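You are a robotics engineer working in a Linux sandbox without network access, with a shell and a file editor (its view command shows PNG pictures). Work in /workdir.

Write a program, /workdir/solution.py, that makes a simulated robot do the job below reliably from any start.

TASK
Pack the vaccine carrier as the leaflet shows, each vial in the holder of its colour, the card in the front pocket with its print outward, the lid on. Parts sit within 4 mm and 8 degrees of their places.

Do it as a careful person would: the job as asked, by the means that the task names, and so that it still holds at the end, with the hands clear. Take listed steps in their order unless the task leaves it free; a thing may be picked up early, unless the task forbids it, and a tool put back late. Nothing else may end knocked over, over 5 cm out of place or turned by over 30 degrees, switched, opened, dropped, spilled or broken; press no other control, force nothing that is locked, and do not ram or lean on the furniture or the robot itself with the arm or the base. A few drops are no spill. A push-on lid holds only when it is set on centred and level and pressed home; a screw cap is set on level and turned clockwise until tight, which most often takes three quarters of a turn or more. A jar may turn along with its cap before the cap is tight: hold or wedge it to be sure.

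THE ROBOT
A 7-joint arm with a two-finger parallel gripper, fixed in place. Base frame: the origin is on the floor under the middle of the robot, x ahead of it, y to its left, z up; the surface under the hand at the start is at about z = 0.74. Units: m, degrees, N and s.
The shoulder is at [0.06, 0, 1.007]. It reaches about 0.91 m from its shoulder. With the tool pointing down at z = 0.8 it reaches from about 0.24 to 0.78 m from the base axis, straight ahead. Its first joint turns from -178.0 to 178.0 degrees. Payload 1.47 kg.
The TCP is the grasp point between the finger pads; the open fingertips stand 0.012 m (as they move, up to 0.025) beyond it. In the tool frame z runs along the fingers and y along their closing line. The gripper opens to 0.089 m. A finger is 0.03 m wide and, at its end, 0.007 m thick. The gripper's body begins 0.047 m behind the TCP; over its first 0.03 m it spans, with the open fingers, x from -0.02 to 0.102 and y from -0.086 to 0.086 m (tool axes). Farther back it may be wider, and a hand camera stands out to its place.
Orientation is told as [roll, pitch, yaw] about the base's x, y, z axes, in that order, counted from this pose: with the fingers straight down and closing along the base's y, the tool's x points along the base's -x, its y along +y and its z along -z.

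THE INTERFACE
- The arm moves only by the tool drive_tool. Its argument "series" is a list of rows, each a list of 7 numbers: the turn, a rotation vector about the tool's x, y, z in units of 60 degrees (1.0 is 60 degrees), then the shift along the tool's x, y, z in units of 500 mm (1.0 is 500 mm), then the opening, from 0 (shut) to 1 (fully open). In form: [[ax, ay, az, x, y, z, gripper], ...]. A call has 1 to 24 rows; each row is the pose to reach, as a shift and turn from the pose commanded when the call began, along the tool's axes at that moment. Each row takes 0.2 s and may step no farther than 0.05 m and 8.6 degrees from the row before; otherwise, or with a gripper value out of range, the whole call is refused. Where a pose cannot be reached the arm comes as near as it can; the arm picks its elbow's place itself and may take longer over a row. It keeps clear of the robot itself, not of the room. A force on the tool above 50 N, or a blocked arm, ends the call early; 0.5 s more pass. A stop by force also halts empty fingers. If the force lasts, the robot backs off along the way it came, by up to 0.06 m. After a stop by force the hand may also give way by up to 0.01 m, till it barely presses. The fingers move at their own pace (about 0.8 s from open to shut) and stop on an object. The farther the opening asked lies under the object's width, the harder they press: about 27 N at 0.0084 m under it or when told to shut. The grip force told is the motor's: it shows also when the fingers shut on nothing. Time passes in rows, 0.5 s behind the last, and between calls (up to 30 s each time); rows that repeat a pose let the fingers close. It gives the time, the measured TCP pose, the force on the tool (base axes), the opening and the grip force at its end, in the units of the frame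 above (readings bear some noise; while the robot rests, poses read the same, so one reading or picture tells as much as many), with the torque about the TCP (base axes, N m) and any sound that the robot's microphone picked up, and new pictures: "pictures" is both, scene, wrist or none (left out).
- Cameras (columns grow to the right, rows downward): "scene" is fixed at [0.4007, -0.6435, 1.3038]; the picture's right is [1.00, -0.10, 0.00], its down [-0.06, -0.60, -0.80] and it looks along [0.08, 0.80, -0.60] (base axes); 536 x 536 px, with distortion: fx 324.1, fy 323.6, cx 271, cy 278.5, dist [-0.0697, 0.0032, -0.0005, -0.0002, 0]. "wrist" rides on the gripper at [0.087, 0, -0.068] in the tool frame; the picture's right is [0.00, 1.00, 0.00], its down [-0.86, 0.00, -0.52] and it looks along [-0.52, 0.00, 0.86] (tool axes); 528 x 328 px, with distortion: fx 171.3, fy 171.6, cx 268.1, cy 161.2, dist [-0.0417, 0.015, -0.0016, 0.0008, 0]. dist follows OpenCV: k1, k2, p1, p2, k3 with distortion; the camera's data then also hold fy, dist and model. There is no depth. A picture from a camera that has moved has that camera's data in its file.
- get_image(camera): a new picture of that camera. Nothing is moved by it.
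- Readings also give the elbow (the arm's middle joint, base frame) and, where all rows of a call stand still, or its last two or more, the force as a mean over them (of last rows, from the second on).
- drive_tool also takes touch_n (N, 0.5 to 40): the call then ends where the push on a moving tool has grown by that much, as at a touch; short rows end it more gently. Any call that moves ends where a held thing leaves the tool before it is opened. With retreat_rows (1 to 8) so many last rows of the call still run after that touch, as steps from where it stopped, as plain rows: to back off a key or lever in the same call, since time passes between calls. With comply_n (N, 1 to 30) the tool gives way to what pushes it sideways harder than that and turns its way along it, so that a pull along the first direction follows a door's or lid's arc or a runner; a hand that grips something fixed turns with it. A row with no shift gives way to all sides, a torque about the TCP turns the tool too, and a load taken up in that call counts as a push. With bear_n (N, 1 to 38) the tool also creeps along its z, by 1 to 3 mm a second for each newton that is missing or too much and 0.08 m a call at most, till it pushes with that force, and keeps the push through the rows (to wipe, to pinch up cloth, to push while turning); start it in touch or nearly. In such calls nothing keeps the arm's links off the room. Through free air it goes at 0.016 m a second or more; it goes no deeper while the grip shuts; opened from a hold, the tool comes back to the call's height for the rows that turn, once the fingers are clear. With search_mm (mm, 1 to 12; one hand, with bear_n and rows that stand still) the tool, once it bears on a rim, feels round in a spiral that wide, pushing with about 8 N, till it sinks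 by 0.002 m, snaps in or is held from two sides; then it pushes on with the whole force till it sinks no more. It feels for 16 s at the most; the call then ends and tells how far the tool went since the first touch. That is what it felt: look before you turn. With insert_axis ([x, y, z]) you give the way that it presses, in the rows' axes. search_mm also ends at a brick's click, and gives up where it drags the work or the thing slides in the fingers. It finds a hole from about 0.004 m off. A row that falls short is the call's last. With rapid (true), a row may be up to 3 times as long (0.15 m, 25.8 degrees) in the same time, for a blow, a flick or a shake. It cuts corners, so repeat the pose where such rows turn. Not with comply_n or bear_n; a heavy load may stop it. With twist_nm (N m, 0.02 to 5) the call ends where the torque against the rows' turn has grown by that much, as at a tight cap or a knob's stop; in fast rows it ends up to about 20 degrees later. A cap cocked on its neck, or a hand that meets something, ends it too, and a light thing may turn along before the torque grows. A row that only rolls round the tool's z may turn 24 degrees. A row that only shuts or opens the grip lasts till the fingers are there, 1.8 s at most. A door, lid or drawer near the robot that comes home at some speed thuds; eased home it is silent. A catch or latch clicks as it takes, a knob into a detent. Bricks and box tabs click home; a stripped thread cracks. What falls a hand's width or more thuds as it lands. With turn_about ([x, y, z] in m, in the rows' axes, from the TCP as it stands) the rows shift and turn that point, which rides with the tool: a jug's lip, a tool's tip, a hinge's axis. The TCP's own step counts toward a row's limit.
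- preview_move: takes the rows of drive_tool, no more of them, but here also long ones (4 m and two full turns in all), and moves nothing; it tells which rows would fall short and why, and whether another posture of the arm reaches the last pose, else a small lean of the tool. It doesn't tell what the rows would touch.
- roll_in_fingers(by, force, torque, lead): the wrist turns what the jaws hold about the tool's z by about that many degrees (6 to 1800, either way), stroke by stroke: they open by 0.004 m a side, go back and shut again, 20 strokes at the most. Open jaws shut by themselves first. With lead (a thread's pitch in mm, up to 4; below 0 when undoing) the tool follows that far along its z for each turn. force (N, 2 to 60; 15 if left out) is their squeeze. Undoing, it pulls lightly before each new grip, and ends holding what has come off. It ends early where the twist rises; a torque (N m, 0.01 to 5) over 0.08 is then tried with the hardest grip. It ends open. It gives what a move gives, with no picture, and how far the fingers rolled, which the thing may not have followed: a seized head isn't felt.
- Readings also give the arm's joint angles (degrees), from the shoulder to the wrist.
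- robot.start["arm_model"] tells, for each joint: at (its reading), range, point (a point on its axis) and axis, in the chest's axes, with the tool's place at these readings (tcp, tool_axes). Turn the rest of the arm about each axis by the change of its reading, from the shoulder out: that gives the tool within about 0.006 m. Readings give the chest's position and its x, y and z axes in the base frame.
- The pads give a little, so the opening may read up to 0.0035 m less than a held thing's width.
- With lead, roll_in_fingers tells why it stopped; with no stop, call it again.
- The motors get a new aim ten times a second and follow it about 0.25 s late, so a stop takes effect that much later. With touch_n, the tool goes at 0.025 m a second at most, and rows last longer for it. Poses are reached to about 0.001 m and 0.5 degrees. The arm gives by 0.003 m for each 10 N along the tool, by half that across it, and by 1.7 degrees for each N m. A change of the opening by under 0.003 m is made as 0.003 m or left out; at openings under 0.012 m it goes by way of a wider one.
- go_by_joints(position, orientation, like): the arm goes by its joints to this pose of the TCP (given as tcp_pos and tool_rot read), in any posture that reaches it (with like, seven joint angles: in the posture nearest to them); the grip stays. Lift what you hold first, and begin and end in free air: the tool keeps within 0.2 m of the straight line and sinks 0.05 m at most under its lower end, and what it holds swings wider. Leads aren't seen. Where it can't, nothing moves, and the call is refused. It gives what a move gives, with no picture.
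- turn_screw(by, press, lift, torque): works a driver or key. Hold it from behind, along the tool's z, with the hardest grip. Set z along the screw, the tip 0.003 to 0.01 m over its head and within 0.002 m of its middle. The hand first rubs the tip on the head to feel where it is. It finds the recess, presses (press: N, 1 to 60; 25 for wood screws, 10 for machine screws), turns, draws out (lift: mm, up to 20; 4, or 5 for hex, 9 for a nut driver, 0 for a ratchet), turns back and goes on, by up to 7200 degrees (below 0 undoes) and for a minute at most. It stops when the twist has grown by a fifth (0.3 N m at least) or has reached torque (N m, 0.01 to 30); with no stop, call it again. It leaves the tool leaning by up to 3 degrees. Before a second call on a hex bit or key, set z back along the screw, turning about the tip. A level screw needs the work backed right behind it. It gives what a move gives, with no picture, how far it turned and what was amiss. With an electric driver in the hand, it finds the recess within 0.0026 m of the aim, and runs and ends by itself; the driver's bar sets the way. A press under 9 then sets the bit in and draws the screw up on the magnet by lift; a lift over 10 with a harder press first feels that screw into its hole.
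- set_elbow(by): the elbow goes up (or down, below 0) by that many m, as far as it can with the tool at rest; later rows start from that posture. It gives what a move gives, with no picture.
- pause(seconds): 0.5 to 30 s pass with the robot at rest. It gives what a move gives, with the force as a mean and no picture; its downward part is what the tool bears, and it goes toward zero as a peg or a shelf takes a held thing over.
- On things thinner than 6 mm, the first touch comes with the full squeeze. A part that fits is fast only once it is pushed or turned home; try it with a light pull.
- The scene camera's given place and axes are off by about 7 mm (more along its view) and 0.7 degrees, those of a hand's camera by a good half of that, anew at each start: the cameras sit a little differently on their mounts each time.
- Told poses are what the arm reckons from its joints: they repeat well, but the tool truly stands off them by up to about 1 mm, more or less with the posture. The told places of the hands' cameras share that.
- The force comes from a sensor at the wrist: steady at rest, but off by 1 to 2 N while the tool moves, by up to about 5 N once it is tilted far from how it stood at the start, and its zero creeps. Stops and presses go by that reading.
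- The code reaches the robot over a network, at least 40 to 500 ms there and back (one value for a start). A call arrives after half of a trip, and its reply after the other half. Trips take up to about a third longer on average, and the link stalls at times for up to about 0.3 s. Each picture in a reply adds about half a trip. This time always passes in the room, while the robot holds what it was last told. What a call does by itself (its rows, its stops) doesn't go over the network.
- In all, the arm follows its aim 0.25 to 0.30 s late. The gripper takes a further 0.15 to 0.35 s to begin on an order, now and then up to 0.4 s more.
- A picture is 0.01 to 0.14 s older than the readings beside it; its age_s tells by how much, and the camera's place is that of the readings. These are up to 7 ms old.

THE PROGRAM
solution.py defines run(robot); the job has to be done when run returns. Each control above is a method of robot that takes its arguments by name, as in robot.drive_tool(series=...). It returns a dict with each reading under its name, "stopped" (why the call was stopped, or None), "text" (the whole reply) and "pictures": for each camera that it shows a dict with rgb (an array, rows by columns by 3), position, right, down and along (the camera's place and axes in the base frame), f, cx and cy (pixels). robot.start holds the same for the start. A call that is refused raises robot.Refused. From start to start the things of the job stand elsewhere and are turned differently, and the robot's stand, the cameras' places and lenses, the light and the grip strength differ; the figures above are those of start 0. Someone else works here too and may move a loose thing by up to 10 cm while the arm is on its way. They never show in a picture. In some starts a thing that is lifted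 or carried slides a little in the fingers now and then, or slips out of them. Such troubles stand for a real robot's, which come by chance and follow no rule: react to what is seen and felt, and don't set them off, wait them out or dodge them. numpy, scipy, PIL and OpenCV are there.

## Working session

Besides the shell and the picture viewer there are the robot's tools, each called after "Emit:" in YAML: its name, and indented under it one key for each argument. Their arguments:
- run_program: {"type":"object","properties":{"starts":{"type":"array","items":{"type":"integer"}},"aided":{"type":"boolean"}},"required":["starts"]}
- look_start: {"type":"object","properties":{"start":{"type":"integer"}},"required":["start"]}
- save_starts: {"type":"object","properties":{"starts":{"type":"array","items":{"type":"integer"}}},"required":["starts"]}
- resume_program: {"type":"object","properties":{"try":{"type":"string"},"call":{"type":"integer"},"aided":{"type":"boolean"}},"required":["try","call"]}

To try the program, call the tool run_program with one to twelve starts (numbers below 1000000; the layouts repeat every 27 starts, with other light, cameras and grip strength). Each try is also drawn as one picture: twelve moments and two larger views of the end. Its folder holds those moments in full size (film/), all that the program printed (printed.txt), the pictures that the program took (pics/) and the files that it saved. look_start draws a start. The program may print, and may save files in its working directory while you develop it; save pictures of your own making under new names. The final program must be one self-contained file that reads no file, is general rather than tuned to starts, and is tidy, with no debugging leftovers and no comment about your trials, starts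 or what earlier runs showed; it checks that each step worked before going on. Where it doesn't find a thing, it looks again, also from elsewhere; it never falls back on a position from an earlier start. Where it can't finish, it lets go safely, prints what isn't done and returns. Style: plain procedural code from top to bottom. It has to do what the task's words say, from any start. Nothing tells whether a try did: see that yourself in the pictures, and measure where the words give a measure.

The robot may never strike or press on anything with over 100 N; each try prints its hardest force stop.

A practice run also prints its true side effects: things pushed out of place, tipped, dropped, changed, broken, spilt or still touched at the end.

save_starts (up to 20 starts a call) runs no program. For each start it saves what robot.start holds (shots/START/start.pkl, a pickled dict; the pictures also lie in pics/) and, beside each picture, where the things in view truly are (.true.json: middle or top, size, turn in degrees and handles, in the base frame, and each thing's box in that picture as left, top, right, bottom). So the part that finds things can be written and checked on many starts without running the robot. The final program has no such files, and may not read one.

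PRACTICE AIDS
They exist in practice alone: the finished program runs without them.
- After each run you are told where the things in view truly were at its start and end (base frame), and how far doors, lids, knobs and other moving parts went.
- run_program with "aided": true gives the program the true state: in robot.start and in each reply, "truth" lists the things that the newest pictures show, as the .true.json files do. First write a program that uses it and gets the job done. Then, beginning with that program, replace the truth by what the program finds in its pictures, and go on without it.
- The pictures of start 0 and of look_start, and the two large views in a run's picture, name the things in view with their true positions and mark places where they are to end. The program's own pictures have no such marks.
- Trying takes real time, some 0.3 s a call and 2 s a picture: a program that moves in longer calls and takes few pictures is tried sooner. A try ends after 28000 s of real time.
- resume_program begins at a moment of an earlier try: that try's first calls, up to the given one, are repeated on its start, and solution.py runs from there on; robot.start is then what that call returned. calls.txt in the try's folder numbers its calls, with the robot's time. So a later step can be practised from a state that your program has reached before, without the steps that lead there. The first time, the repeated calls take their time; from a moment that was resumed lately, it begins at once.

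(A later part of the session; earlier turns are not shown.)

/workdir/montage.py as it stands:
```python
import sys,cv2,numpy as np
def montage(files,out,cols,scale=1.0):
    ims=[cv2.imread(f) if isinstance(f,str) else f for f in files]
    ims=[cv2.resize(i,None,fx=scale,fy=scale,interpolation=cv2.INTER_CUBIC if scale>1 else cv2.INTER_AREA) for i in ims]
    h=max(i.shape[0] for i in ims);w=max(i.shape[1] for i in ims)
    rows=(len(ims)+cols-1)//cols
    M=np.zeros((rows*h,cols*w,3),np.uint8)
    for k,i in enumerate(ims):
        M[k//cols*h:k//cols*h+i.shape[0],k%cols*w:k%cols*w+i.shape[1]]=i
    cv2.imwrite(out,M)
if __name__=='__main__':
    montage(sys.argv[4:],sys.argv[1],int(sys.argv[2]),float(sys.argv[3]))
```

View /workdir/v/a.png

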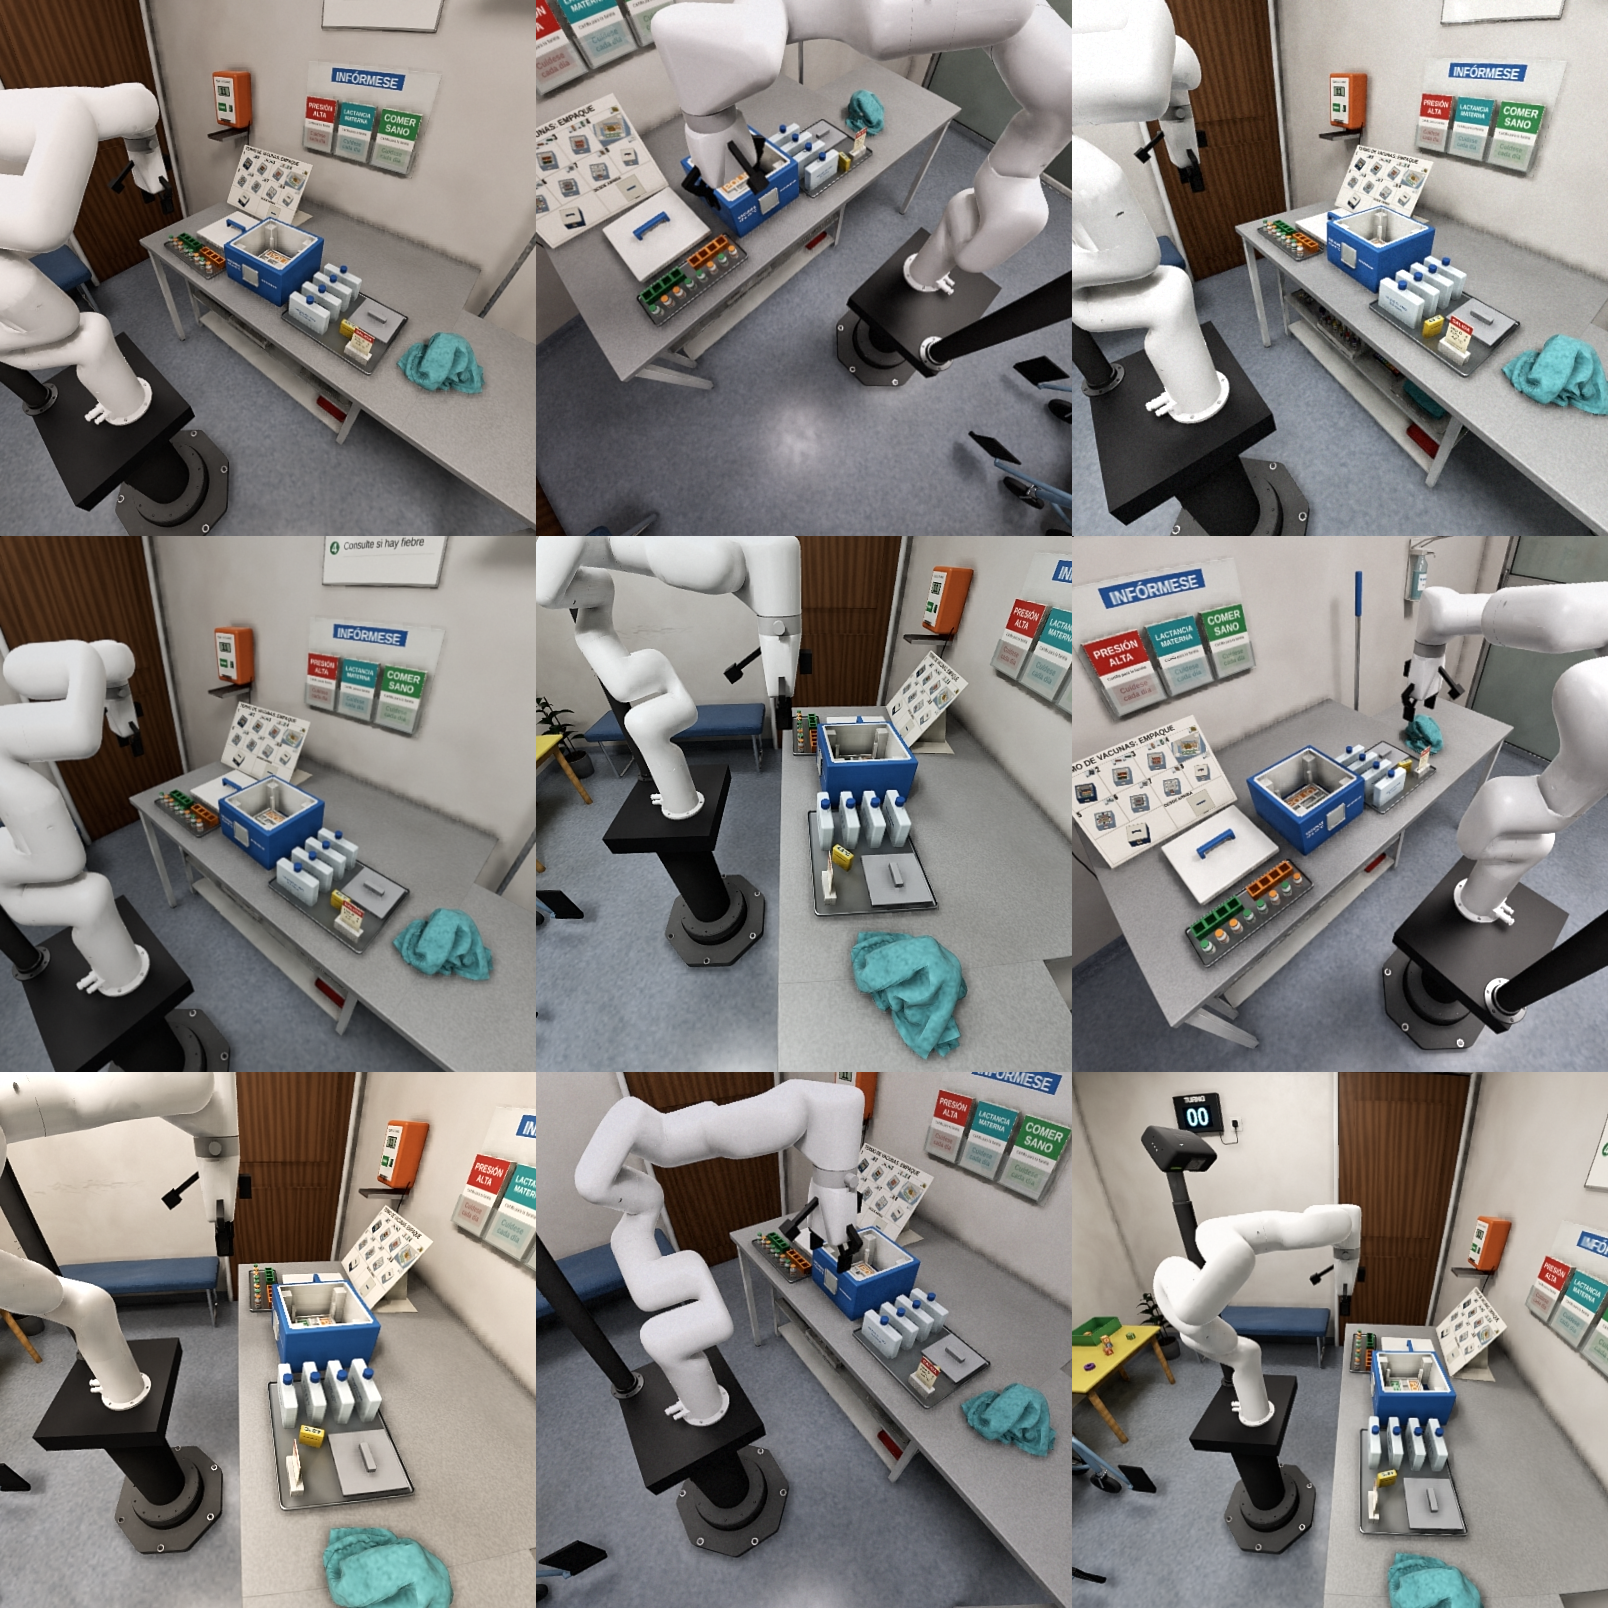

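View /workdir/v/b.png

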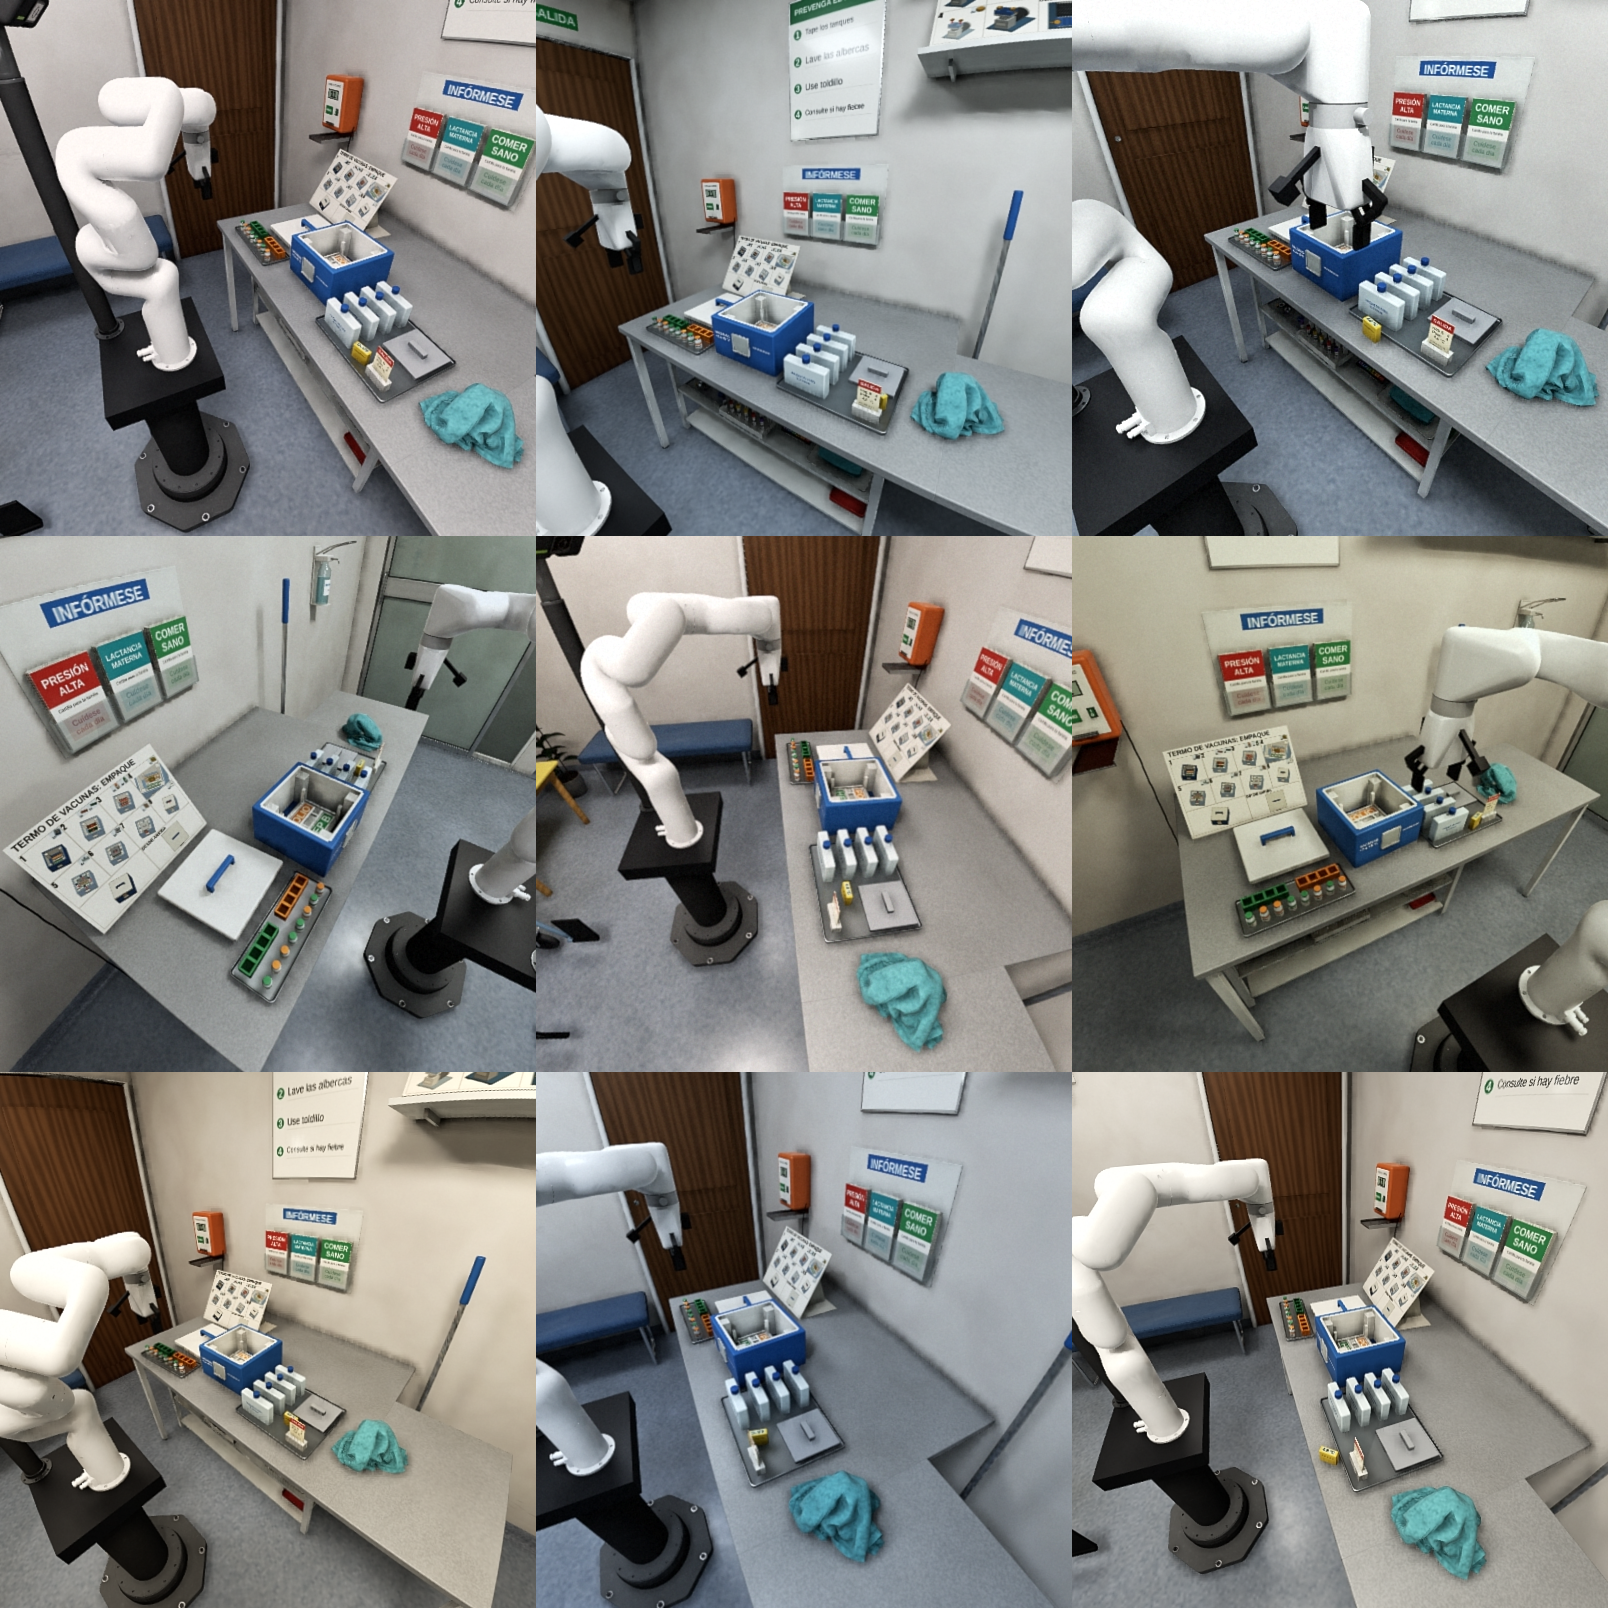

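```bash
cd /workdir; cat > base.py <<'E'
import numpy as np, cv2
from scipy.spatial.transform import Rotation as Rot
R0=np.diag([-1.,1.,-1.])
S={}
def ori(yaw=0,pitch=0,roll=0):
    return Rot.from_euler('xyz',[roll,pitch,yaw],degrees=True).as_matrix()@R0
def meas(r):
    return np.array(r['tcp_pos'],float), Rot.from_euler('xyz',r['tool_rot'],degrees=True).as_matrix()@R0
def init(robot):
    S['robot']=robot; S['r']=robot.start; S['p'],S['R']=meas(robot.start); S['g']=min(1,robot.start['width']/0.0887)
def move(p=None,R=None,g=None,step=0.045,hold=0,**kw):
    robot=S['robot']
    p=S['p'] if p is None else np.array(p,float); R=S['R'] if R is None else R; g=S['g'] if g is None else g
    while True:
        dp=S['R'].T@(p-S['p']); rv=Rot.from_matrix(S['R'].T@R).as_rotvec(degrees=True)
        n=int(max(1,np.ceil(np.linalg.norm(dp)/step),np.ceil(np.linalg.norm(rv)/8.)))
        m=min(n,24-hold)
        rows=[list(rv*k/n/60)+list(dp*k/n/0.5)+[g] for k in range(1,m+1)]
        rows+= [rows[-1]]*hold
        k2=dict(kw)
        if m<n: k2.pop('pictures',None)
        r=robot.drive_tool(series=[[float(x) for x in row] for row in rows],**k2)
        S['r']=r;S['g']=g
        if r['stopped']:
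            print('stopped',r['stopped']); S['p'],S['R']=meas(r); return r
        S['p']=S['p']+S['R']@dp*m/n; S['R']=S['R']@Rot.from_rotvec(rv*m/n,degrees=True).as_matrix()
        pm,Rm=meas(r)
        if np.linalg.norm(pm-S['p'])>0.004: print('short',S['p'],pm,r['text'])
        if m==n: return r
E
cat base.py > solution.py; cat >> solution.py <<'E'
def run(robot):
    init(robot)
    print(robot.start.get('truth'))
    r=move([0.45,0.36,1.1],ori(0,-10),pictures='both'); print(r['text']); print(r.keys()); print(r['pictures']['wrist'].keys())
    r=move([0.62,0.38,1.0],ori(0,-25),pictures='both'); print(r['text'])
    r=move([0.68,0.38,0.96],ori(0,-20),pictures='both'); print(r['text'])
    r=move([0.55,0.3,1.1],ori(0,0))
    r=move([0.55,0.049,1.0],ori(0,15),pictures='both'); print(r['text'])
    r=move([0.5,0.049,0.95],ori(0,25),pictures='both'); print(r['text'])
    r=move([0.5,0.049,1.0],ori(0,0))
    r=move([0.33,0.049,1.0],ori(0,0))
    r=move([0.34,0.049,0.86],ori(0,0),pictures='both'); print(r['text'])
    r=move([0.34,0.049,0.95],ori(0,0))
    r=move([0.42,-0.185,0.93],ori(0,0),pictures='both'); print(r['text'])
    r=move([0.42,-0.34,0.88],ori(0,0),pictures='both'); print(r['text'])
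    r=move([0.42,-0.34,1.0],ori(0,0))
    r=move([0.42,0.35,1.0],ori(0,0))
    r=move([0.42,0.35,0.86],ori(0,0),pictures='both'); print(r['text'])
E
```

```text
(no output)
```

Emit:
run_program:
  starts: [2]
  aided: true

```text
start 2: the program ran to its end; ended at 27 s after 15 calls; force stops 0; side effects: none; picture: runs/004_start2/film.png
truly, at the start (base frame, m): vaccine carrier middle [0.524, 0.049, 0.814], turned -87.0 degrees; coolant pack middle [0.422, -0.185, 0.799], turned -90.0 degrees; coolant pack middle [0.484, -0.185, 0.799], turned -90.0 degrees; coolant pack middle [0.546, -0.185, 0.799], turned -90.0 degrees; coolant pack middle [0.608, -0.185, 0.799], turned -90.0 degrees; green vial holder middle [0.444, 0.436, 0.758], turned -92.0 degrees; green-capped vial middle [0.39, 0.49, 0.767], turned -122.0 degrees; green-capped vial middle [0.387, 0.379, 0.767], turned -97.0 degrees; green-capped vial middle [0.386, 0.342, 0.767], turned -72.0 degrees; green-capped vial middle [0.384, 0.268, 0.767], turned -47.0 degrees; orange vial holder middle [0.439, 0.281, 0.758], turned -92.0 degrees; orange-capped vial middle [0.389, 0.453, 0.767], turned -122.0 degrees; orange-capped vial middle [0.388, 0.416, 0.767], turned -97.0 degrees; orange-capped vial middle [0.385, 0.305, 0.767], turned -72.0 degrees; orange-capped vial middle [0.383, 0.231, 0.767], turned -47.0 degrees; carrier thermometer middle [0.412, -0.3, 0.769], turned 35.0 degrees
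truly, at the end (base frame, m): vaccine carrier middle [0.524, 0.049, 0.814], turned -87.0 degrees; coolant pack middle [0.422, -0.185, 0.799], turned -90.0 degrees; coolant pack middle [0.484, -0.185, 0.799], turned -90.0 degrees; coolant pack middle [0.546, -0.185, 0.799], turned -90.0 degrees; coolant pack middle [0.608, -0.185, 0.799], turned -90.0 degrees; green vial holder middle [0.444, 0.436, 0.758], turned -92.0 degrees; green-capped vial middle [0.39, 0.49, 0.767], turned -122.0 degrees; green-capped vial middle [0.387, 0.379, 0.767], turned -97.0 degrees; green-capped vial middle [0.386, 0.342, 0.767], turned -72.0 degrees; green-capped vial middle [0.384, 0.268, 0.767], turned -47.0 degrees; orange vial holder middle [0.439, 0.281, 0.758], turned -92.0 degrees; orange-capped vial middle [0.389, 0.453, 0.767], turned -122.0 degrees; orange-capped vial middle [0.388, 0.416, 0.767], turned -97.0 degrees; orange-capped vial middle [0.385, 0.305, 0.767], turned -72.0 degrees; orange-capped vial middle [0.383, 0.231, 0.767], turned -47.0 degrees; carrier thermometer middle [0.412, -0.3, 0.769], turned 35.0 degrees
8]
tool_rot: [0.2, 14.7, 0.2]
contact_force: [0.1, 0.2, 0.4]
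ft_torque: [-0.03, 0.0, 0.01]
width: 0.089
gripper_force: 0.1
joint angles: [8.6, 15.8, -4.1, 89.7, 2.4, 89.2, -176.1]
elbow: [0.189, 0.0158, 1.2748]
joints allow a turn about the tool's z of: [360.0, 0.0]
chest position: [-0.0002, 0.0003, 1.007]
chest axes: [[1.0, 0.0, 0.0001], [0.0, 1.0, 0.0], [-0.0001, 0.0, 1.0]]
time_s: 8.6
tcp_pos: [0.5, 0.049, 0.9509]
tool_rot: [0.2, 24.7, 0.2]
contact_force: [-0.1, -0.1, 0.5]
ft_torque: [0.03, -0.04, -0.01]
width: 0.089
gripper_force: 0.2
joint angles: [8.3, 16.1, -3.6, 97.7, 3.0, 90.8, -176.2]
elbow: [0.1909, 0.016, 1.274]
joints allow a turn about the tool's z of: [360.0, 0.0]
chest position: [-0.0001, 0.0003, 1.007]
chest axes: [[1.0, 0.0, 0.0], [0.0, 1.0, 0.0], [0.0, 0.0, 1.0]]
time_s: 12.9
tcp_pos: [0.3401, 0.049, 0.8604]
tool_rot: [-0.1, 0.2, 0.0]
contact_force: [-0.2, 0.0, -0.2]
ft_torque: [0.01, -0.03, -0.01]
width: 0.089
gripper_force: 0.1
joint angles: [17.8, -28.1, -8.5, 162.0, -5.6, 46.2, -165.7]
elbow: [-0.026, -0.0359, 1.2901]
joints allow a turn about the tool's z of: [230.0, -50.0]
chest position: [-0.0001, 0.0003, 1.007]
chest axes: [[1.0, 0.0, 0.0], [0.0, 1.0, 0.0], [0.0, 0.0, 1.0]]
time_s: 15.8
tcp_pos: [0.4198, -0.1856, 0.9295]
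tool_rot: [0.0, 0.2, 0.1]
contact_force: [-0.1, 0.0, 0.2]
ft_torque: [0.01, -0.02, 0.0]
width: 0.089
gripper_force: 0.1
joint angles: [54.7, -39.1, -71.7, 131.1, -39.9, 69.0, -175.5]
elbow: [0.0011, -0.1688, 1.245]
joints allow a turn about the tool's z of: [360.0, -10.0]
chest position: [-0.0001, 0.0003, 1.007]
chest axes: [[1.0, 0.0, 0.0], [0.0, 1.0, 0.0], [0.0, 0.0, 1.0]]
time_s: 18.1
tcp_pos: [0.4203, -0.339, 0.8819]
tool_rot: [-0.1, 0.0, 0.0]
contact_force: [-0.1, -0.3, 0.0]
ft_torque: [0.04, -0.02, 0.01]
width: 0.089
gripper_force: 0.0
joint angles: [72.4, -93.1, -70.3, 112.1, -85.5, 109.4, -175.3]
elbow: [0.018, -0.295, 1.0089]
joints allow a turn about the tool's z of: [350.0, 0.0]
chest position: [-0.0001, 0.0003, 1.007]
chest axes: [[1.0, 0.0, 0.0], [0.0, 1.0, 0.0], [0.0, 0.0, 1.0]]
time_s: 26.9
tcp_pos: [0.4207, 0.3502, 0.8605]
tool_rot: [-0.1, 0.0, 0.0]
contact_force: [0.0, 0.4, -0.2]
ft_torque: [-0.04, -0.01, -0.01]
width: 0.089
gripper_force: 0.1
joint angles: [155.3, -63.1, -90.6, 113.0, -65.2, 79.3, -94.3]
elbow: [0.3192, -0.062, 1.139]
joints allow a turn about the tool's z of: [290.0, -80.0]
chest position: [-0.0001, 0.0003, 1.007]
chest axes: [[1.0, 0.0, 0.0], [0.0, 1.0, 0.0], [0.0, 0.0, 1.0]]
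```

```bash
cd /workdir; ls runs/004_start2 runs/004_start2/pics; cat runs/004_start2/calls.txt | cut -c1-200; head -c 5000 runs/004_start2/printed.txt | tail -c 2200; python3 montage.py v/a.png 2 1.6 runs/004_start2/pics/*wrist.png
```

```text
runs/004_start2:
calls.txt
film
film.png
pics
printed.txt
solution.py

runs/004_start2/pics:
000_scene.json
000_scene.png
000_wrist.json
000_wrist.png
001_scene.json
001_scene.png
001_wrist.json
001_wrist.png
002_scene.json
002_scene.png
002_wrist.json
002_wrist.png
003_scene.json
003_scene.png
003_wrist.json
003_wrist.png
005_scene.json
005_scene.png
005_wrist.json
005_wrist.png
006_scene.json
006_scene.png
006_wrist.json
006_wrist.png
009_scene.json
009_scene.png
009_wrist.json
009_wrist.png
011_scene.json
011_scene.png
011_wrist.json
011_wrist.png
012_scene.json
012_scene.png
012_wrist.json
012_wrist.png
016_scene.json
016_scene.png
016_wrist.json
016_wrist.png
1 1.0 s drive_tool
2 2.6 s drive_tool
3 3.9 s drive_tool
4 5.5 s drive_tool
5 7.5 s drive_tool
6 8.6 s drive_tool
7 10.2 s drive_tool
8 11.6 s drive_tool
9 12.9 s drive_tool
10 14.0 s drive_tool
11 15.8 s drive_tool
12 18.1 s drive_tool
13 20.2 s drive_tool
14 24.7 s drive_tool
15 26.9 s drive_tool
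 1.0]]
dict_keys(['stopped', 'text', 'time_s', 'tcp_pos', 'tool_rot', 'contact_force', 'ft_torque', 'width', 'gripper_force', 'joint angles', 'elbow', "joints allow a turn about the tool's z of", 'chest position', 'chest axes', 'truth', 'pictures'])
dict_keys(['position', 'right', 'down', 'along', 'f', 'cx', 'cy', 'fy', 'dist', 'model', 'age_s', 'rgb'])
time_s: 2.6
tcp_pos: [0.6203, 0.3806, 1.0014]
tool_rot: [0.0, -24.9, -0.1]
contact_force: [0.2, 0.1, 0.4]
ft_torque: [0.01, 0.02, 0.0]
width: 0.089
gripper_force: 0.0
joint angles: [37.7, 25.7, 0.8, 84.2, -19.9, 51.7, -131.7]
elbow: [0.1981, 0.1071, 1.248]
joints allow a turn about the tool's z of: [340.0, -50.0]
chest position: [-0.0002, 0.0002, 1.007]
chest axes: [[1.0, 0.0, 0.0001], [0.0, 1.0, 0.0], [-0.0001, 0.0, 1.0]]
time_s: 3.9
tcp_pos: [0.6801, 0.3803, 0.959]
tool_rot: [0.0, -19.7, -0.2]
contact_force: [0.4, 0.1, -0.9]
ft_torque: [0.0, 0.0, 0.0]
width: 0.089
gripper_force: 0.2
joint angles: [33.1, 41.8, 2.4, 63.9, -14.9, 58.7, -139.1]
elbow: [0.2549, 0.13, 1.19]
joints allow a turn about the tool's z of: [340.0, -40.0]
chest position: [-0.0, 0.0003, 1.007]
chest axes: [[1.0, -0.0001, 0.0], [0.0001, 1.0, 0.0], [0.0, 0.0, 1.0]]
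time_s: 7.5
tcp_pos: [0.5494, 0.0495, 0.9998]
tool_rot: [0.2, 14.7, 0.2]
contact_force: [0.1, 0.2, 0.4]
ft_torque: [-0.03, 0.0, 0.01]
width: 0.089
gripper_force: 0.1
joint angles: [8.6, 15.8, -4.1, 89.7, 2.4, 89.2, -176.1]
elbow: [0.189, 0.0158, 1.2748]
joints allow a turn about the tool's z of: [360.0, 0.0]
chest position: [-0.0002, 0.0003, 1.007]
chest axes: [[1.0, 0.0, 0.0001], [0.0, 1.0, 0.0], [-0.0001, 0.0, 1.0]]
time_s: 8.6
tcp_pos: [0.5, 0.049, 0.9509]
tool_rot: [0.2, 24.7, 0.2]
contact_force: [-0.1, -0.1, 0.5]
ft_torque: [0.03, -0.04, -0.01]
width: 0.089
gripper_force: 0.2
joint angles: [8.3, 16.1, -3.6, 97.7, 3.0, 90.8, -176.2]
elbow: [0.1909, 0.016, 1.274]
joints allow a turn about the tool's z of: [360.0, 0.0]
chest position: [-0.0001, 0.0003, 1.007]
chest axes: [[1.0, 0.0, 0.0], [0.0, 1.0, 0.0], [0.0, 0.0, 1.0]]
time_s: 12.9
tcp_pos: [0.3401, 0.049, 0.8604]
tool_rot: [-0.1, 0.2, 0.0]
contact_force: [-0.2, 0.0, -0.2]
ft_torque: [0.01, -0.03, -0.01]
width: 0.089
gripper_for
```

View /workdir/v/a.png

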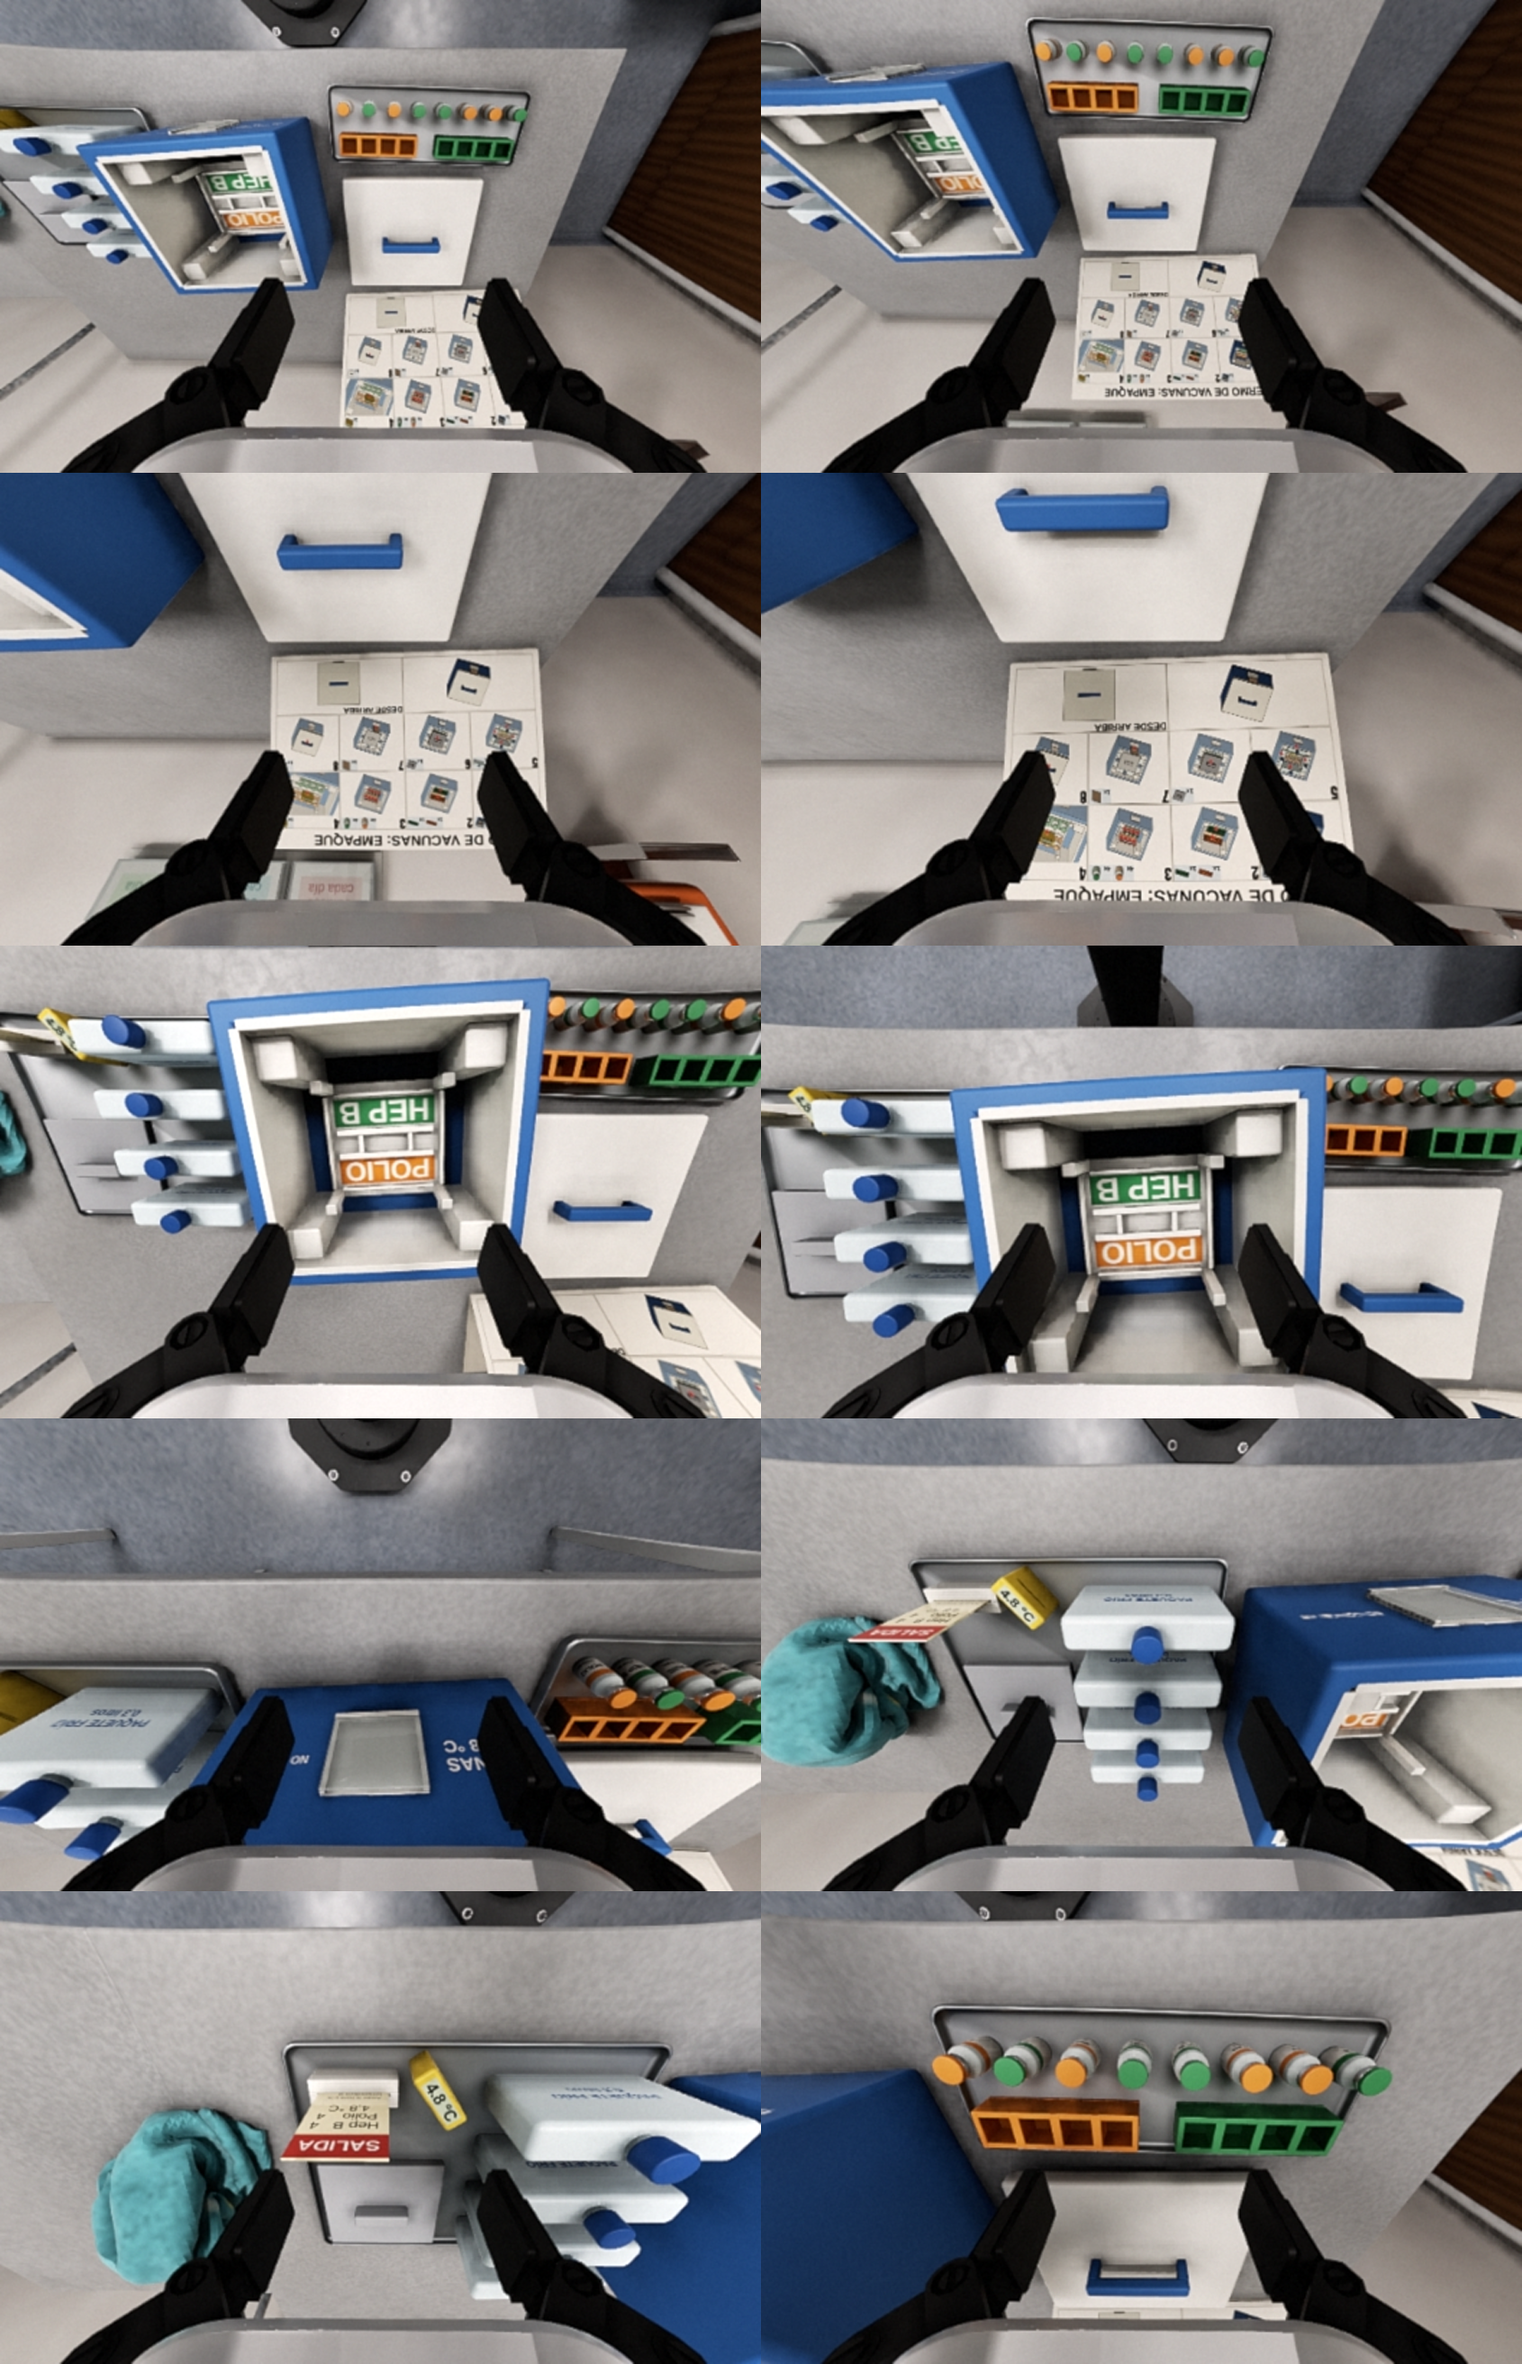

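View /workdir/runs/004_start2/film.png

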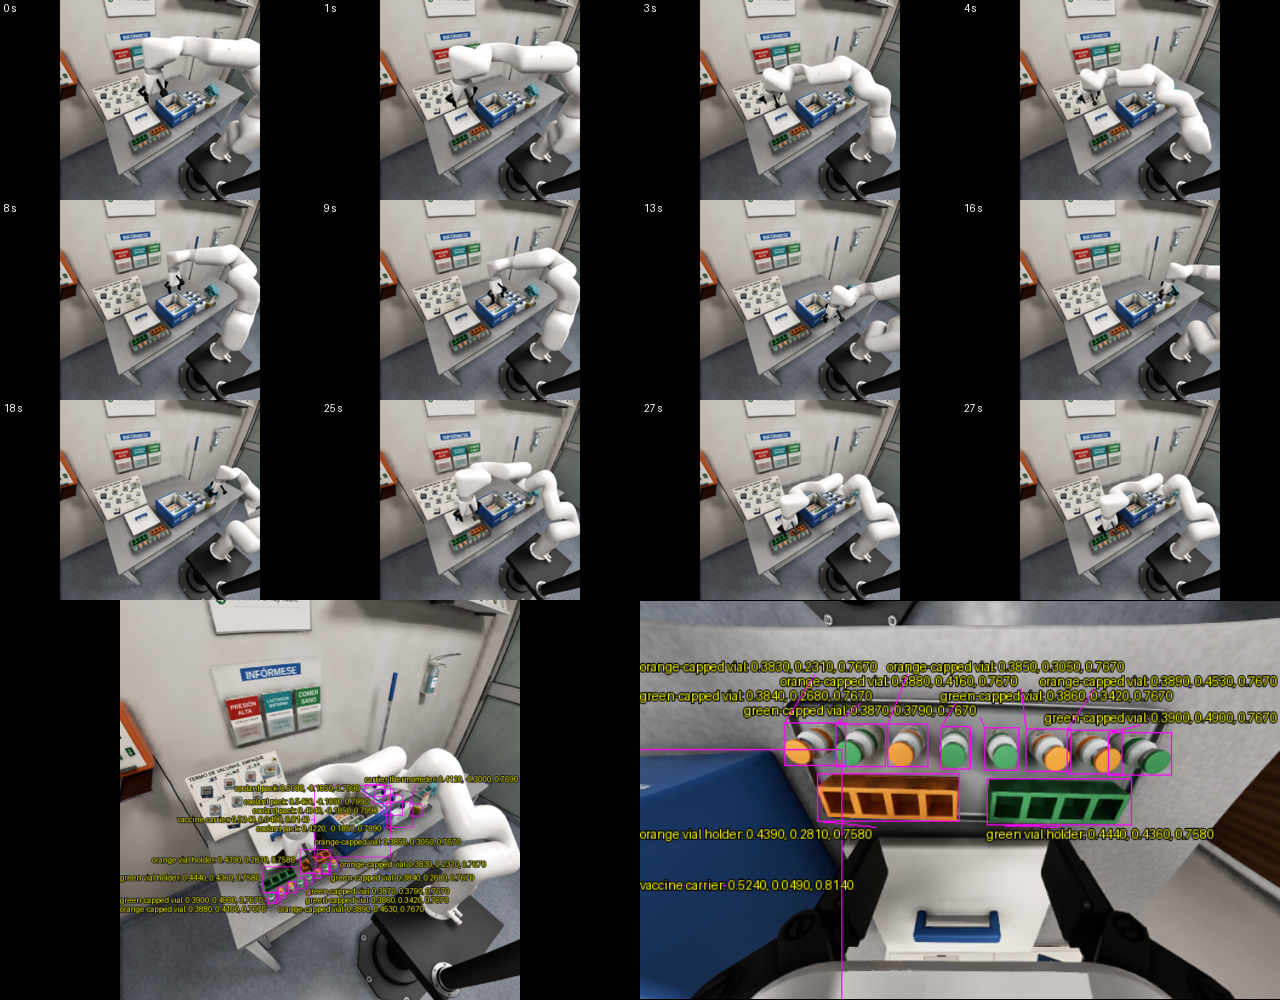

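```bash
cd /workdir; cat > geo.py <<'E'
import json,cv2,numpy as np
def load(path):
    c=json.load(open(path.replace('.png','.json')))
    for k in ['position','right','down','along','dist']: c[k]=np.array(c[k],float)
    c['rgb']=cv2.imread(path)[:,:,::-1].copy()
    return c
def Kof(c): return np.array([[c['f'],0,c['cx']],[0,c['fy'],c['cy']],[0,0,1.]])
def rays(c,px):
    px=np.array(px,float).reshape(-1,1,2)
    n=cv2.undistortPointsIter(px,Kof(c),c['dist'],None,None,(3,50,1e-9)).reshape(-1,2)
    return n[:,:1]*c['right']+n[:,1:]*c['down']+c['along']
def onz(c,px,z):
    d=rays(c,px); return c['position']+d*((z-c['position'][2])/d[:,2:])
def proj(c,P):
    P=np.array(P,float); q=(P-c['position'])@np.array([c['right'],c['down'],c['along']]).T
    x=q[...,0]/q[...,2];y=q[...,1]/q[...,2];r2=x*x+y*y;k1,k2,p1,p2,k3=c['dist']
    s=1+k1*r2+k2*r2*r2+k3*r2**3
    return np.stack([c['f']*(x*s+2*p1*x*y+p2*(r2+2*x*x))+c['cx'],c['fy']*(y*s+p1*(r2+2*y*y)+2*p2*x*y)+c['cy']],-1)
def tri(obs):
    A=np.zeros((3,3));b=np.zeros(3)
    for c,px in obs:
        d=rays(c,px)[0];d/=np.linalg.norm(d);M=np.eye(3)-np.outer(d,d);A+=M;b+=M@c['position']
    return np.linalg.solve(A,b)
def rect(c,o,u,v,w,h,res):
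    a=(np.arange(int(w/res))+.5)*res;b=(np.arange(int(h/res))+.5)*res
    P=np.array(o)+a[None,:,None]*np.array(u)+b[:,None,None]*np.array(v)
    m=proj(c,P).astype(np.float32)
    return cv2.remap(c['rgb'],m[...,0],m[...,1],cv2.INTER_CUBIC)
E
python3 - <<'E'
from geo import *
d='runs/004_start2/pics/'
c1,c2,c3=[load(d+f'00{i}_wrist.png') for i in (1,2,3)]
s=1540/1690*1.6
H=328*s;W=528*s
def P(x,y,r,c): return [(x-c*W)/s-0.2,(y-r*H)/s-0.2]
print(tri([(c1,P(1091,261,0,1)),(c2,P(275,660,1,0)),(c3,P(1021,671,1,1))]))
print(tri([(c1,P(1271,257,0,1)),(c2,P(545,657,1,0)),(c3,P(1343,660,1,1))]))
print(tri([(c1,P(1085,404,0,1)),(c2,P(277,860,1,0))]))
print(tri([(c1,P(1122,355,0,1)),(c2,P(318,803,1,0))]))
print(tri([(c1,P(1162,358,0,1)),(c2,P(376,803,1,0)),(c3,P(1140,844,1,1))]))
E
```

```text
[0.80184804 0.18797342 0.72973197]
[0.78834476 0.62683119 0.72954596]
[0.94149786 0.20674848 1.0016678 ]
[0.84374909 0.28500784 0.94204848]
[0.86706951 0.3598447  0.93590363]
```

```bash
cd /workdir; cat base.py > solution.py; cat >> solution.py <<'E'
def run(robot):
    init(robot)
    r=move([0.62,0.38,1.1],ori(0,-45))
    n=np.array([-0.87,0,0.5]);up=np.array([0.5,0,0.87]);o=np.array([0.785,0,0.745])
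    for k,h in enumerate([0.27,0.19,0.12]):
        ys=[0.245,0.35,0.455,0.56]
        for y in (ys if k%2==0 else ys[::-1]):
            if k==2 and y<0.3: continue
            r=move(o+up*h+n*0.05+[0,y,0],ori(0,-50 if k<2 else -35),pictures='wrist'); print(r['tcp_pos'],r['tool_rot'],r['contact_force'])
E
```

```text
(no output)
```

Emit:
run_program:
  starts: [2]

```text
start 2: the program ran to its end; ended at 21 s after 12 calls; force stops 0; side effects: none; picture: runs/005_start2/film.png
truly, at the start (base frame, m): vaccine carrier middle [0.524, 0.049, 0.814], turned -87.0 degrees; coolant pack middle [0.422, -0.185, 0.799], turned -90.0 degrees; coolant pack middle [0.484, -0.185, 0.799], turned -90.0 degrees; coolant pack middle [0.546, -0.185, 0.799], turned -90.0 degrees; coolant pack middle [0.608, -0.185, 0.799], turned -90.0 degrees; green vial holder middle [0.444, 0.436, 0.758], turned -92.0 degrees; green-capped vial middle [0.39, 0.49, 0.767], turned -122.0 degrees; green-capped vial middle [0.387, 0.379, 0.767], turned -97.0 degrees; green-capped vial middle [0.386, 0.342, 0.767], turned -72.0 degrees; green-capped vial middle [0.384, 0.268, 0.767], turned -47.0 degrees; orange vial holder middle [0.439, 0.281, 0.758], turned -92.0 degrees; orange-capped vial middle [0.389, 0.453, 0.767], turned -122.0 degrees; orange-capped vial middle [0.388, 0.416, 0.767], turned -97.0 degrees; orange-capped vial middle [0.385, 0.305, 0.767], turned -72.0 degrees; orange-capped vial middle [0.383, 0.231, 0.767], turned -47.0 degrees; carrier thermometer middle [0.412, -0.3, 0.769], turned 35.0 degrees
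truly, at the end (base frame, m): vaccine carrier middle [0.524, 0.049, 0.814], turned -87.0 degrees; coolant pack middle [0.422, -0.185, 0.799], turned -90.0 degrees; coolant pack middle [0.484, -0.185, 0.799], turned -90.0 degrees; coolant pack middle [0.608, -0.185, 0.799], turned -90.0 degrees; green vial holder middle [0.444, 0.436, 0.758], turned -92.0 degrees; green-capped vial middle [0.39, 0.49, 0.767], turned -122.0 degrees; green-capped vial middle [0.387, 0.379, 0.767], turned -97.0 degrees; green-capped vial middle [0.386, 0.342, 0.767], turned -72.0 degrees; green-capped vial middle [0.384, 0.268, 0.767], turned -47.0 degrees; orange vial holder middle [0.439, 0.281, 0.758], turned -92.0 degrees; orange-capped vial middle [0.389, 0.453, 0.767], turned -122.0 degrees; orange-capped vial middle [0.388, 0.416, 0.767], turned -97.0 degrees; orange-capped vial middle [0.385, 0.305, 0.767], turned -72.0 degrees; orange-capped vial middle [0.383, 0.231, 0.767], turned -47.0 degrees; carrier thermometer middle [0.412, -0.3, 0.769], turned 35.0 degrees; carrier lid middle [0.62, 0.34, 0.773], turned -90.0 degrees
orce: 0.0
joint angles: [6.7, 40.6, -2.9, 86.7, -36.9, 3.7, -138.6]
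elbow: [0.2889, 0.0242, 1.195]
joints allow a turn about the tool's z of: [360.0, -50.0]
chest position: [-0.0001, 0.0003, 1.007]
chest axes: [[1.0, 0.0, 0.0], [0.0, 1.0, 0.0], [0.0, 0.0, 1.0]]
[0.8339, 0.0949, 0.935] [0.2, -50.0, -0.2] [-0.5, 0.3, -0.6]
short [0.8365 0.245  0.9353] [ 0.8339 -0.0107  0.9344] time_s: 15.8
tcp_pos: [0.8339, -0.0107, 0.9344]
tool_rot: [0.2, -50.0, -0.2]
contact_force: [-0.5, 0.1, -0.7]
ft_torque: [0.01, -0.13, -0.01]
width: 0.089
gripper_force: 0.1
joint angles: [-12.7, 40.6, 10.7, 88.8, -36.6, 1.6, -151.5]
elbow: [0.286, -0.0409, 1.1961]
joints allow a turn about the tool's z of: [360.0, -40.0]
chest position: [-0.0001, 0.0003, 1.007]
chest axes: [[1.0, 0.0, 0.0], [0.0, 1.0, 0.0], [0.0, 0.0, 1.0]]
[0.8339, -0.0107, 0.9344] [0.2, -50.0, -0.2] [-0.5, 0.1, -0.7]
short [0.8015 0.35   0.8744] [0.7994 0.0923 0.8735] time_s: 17.1
tcp_pos: [0.7994, 0.0923, 0.8735]
tool_rot: [-0.2, -35.4, -0.1]
contact_force: [-0.4, -0.7, -0.4]
ft_torque: [0.06, -0.07, 0.04]
width: 0.089
gripper_force: 0.1
joint angles: [-2.0, 41.5, 10.7, 88.2, -32.4, 17.8, -148.0]
elbow: [0.2929, 0.001, 1.192]
joints allow a turn about the tool's z of: [360.0, -40.0]
chest position: [-0.0001, 0.0002, 1.007]
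chest axes: [[1.0, 0.0, 0.0], [0.0, 1.0, 0.0001], [0.0, -0.0001, 1.0]]
[0.7994, 0.0923, 0.8735] [-0.2, -35.4, -0.1] [-0.4, -0.7, -0.4]
short [0.8015 0.455  0.8744] [0.7997 0.1963 0.8736] time_s: 19.1
tcp_pos: [0.7997, 0.1963, 0.8736]
tool_rot: [0.0, -35.3, 0.0]
contact_force: [-0.4, 0.2, -0.4]
ft_torque: [-0.02, -0.07, -0.02]
width: 0.089
gripper_force: 0.0
joint angles: [9.6, 45.5, 7.9, 80.0, -34.8, 23.8, -138.3]
elbow: [0.3009, 0.0481, 1.175]
joints allow a turn about the tool's z of: [360.0, -40.0]
chest position: [-0.0001, 0.0003, 1.007]
chest axes: [[1.0, 0.0, 0.0], [0.0, 1.0, 0.0], [0.0, 0.0, 1.0]]
[0.7997, 0.1963, 0.8736] [0.0, -35.3, 0.0] [-0.4, 0.2, -0.4]
short [0.8015 0.56   0.8744] [0.7995 0.3016 0.8739] time_s: 20.6
tcp_pos: [0.7995, 0.3016, 0.8739]
tool_rot: [0.0, -35.1, 0.0]
contact_force: [-0.2, 0.1, -0.2]
ft_torque: [-0.01, -0.04, 0.0]
width: 0.089
gripper_force: 0.0
joint angles: [20.0, 54.3, 7.2, 63.6, -35.0, 33.8, -132.9]
elbow: [0.31, 0.098, 1.1361]
joints allow a turn about the tool's z of: [350.0, -50.0]
chest position: [-0.0001, 0.0003, 1.007]
chest axes: [[1.0, 0.0001, 0.0], [-0.0001, 1.0, 0.0], [0.0, 0.0, 1.0]]
[0.7995, 0.3016, 0.8739] [0.0, -35.1, 0.0] [-0.2, 0.1, -0.2]
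```

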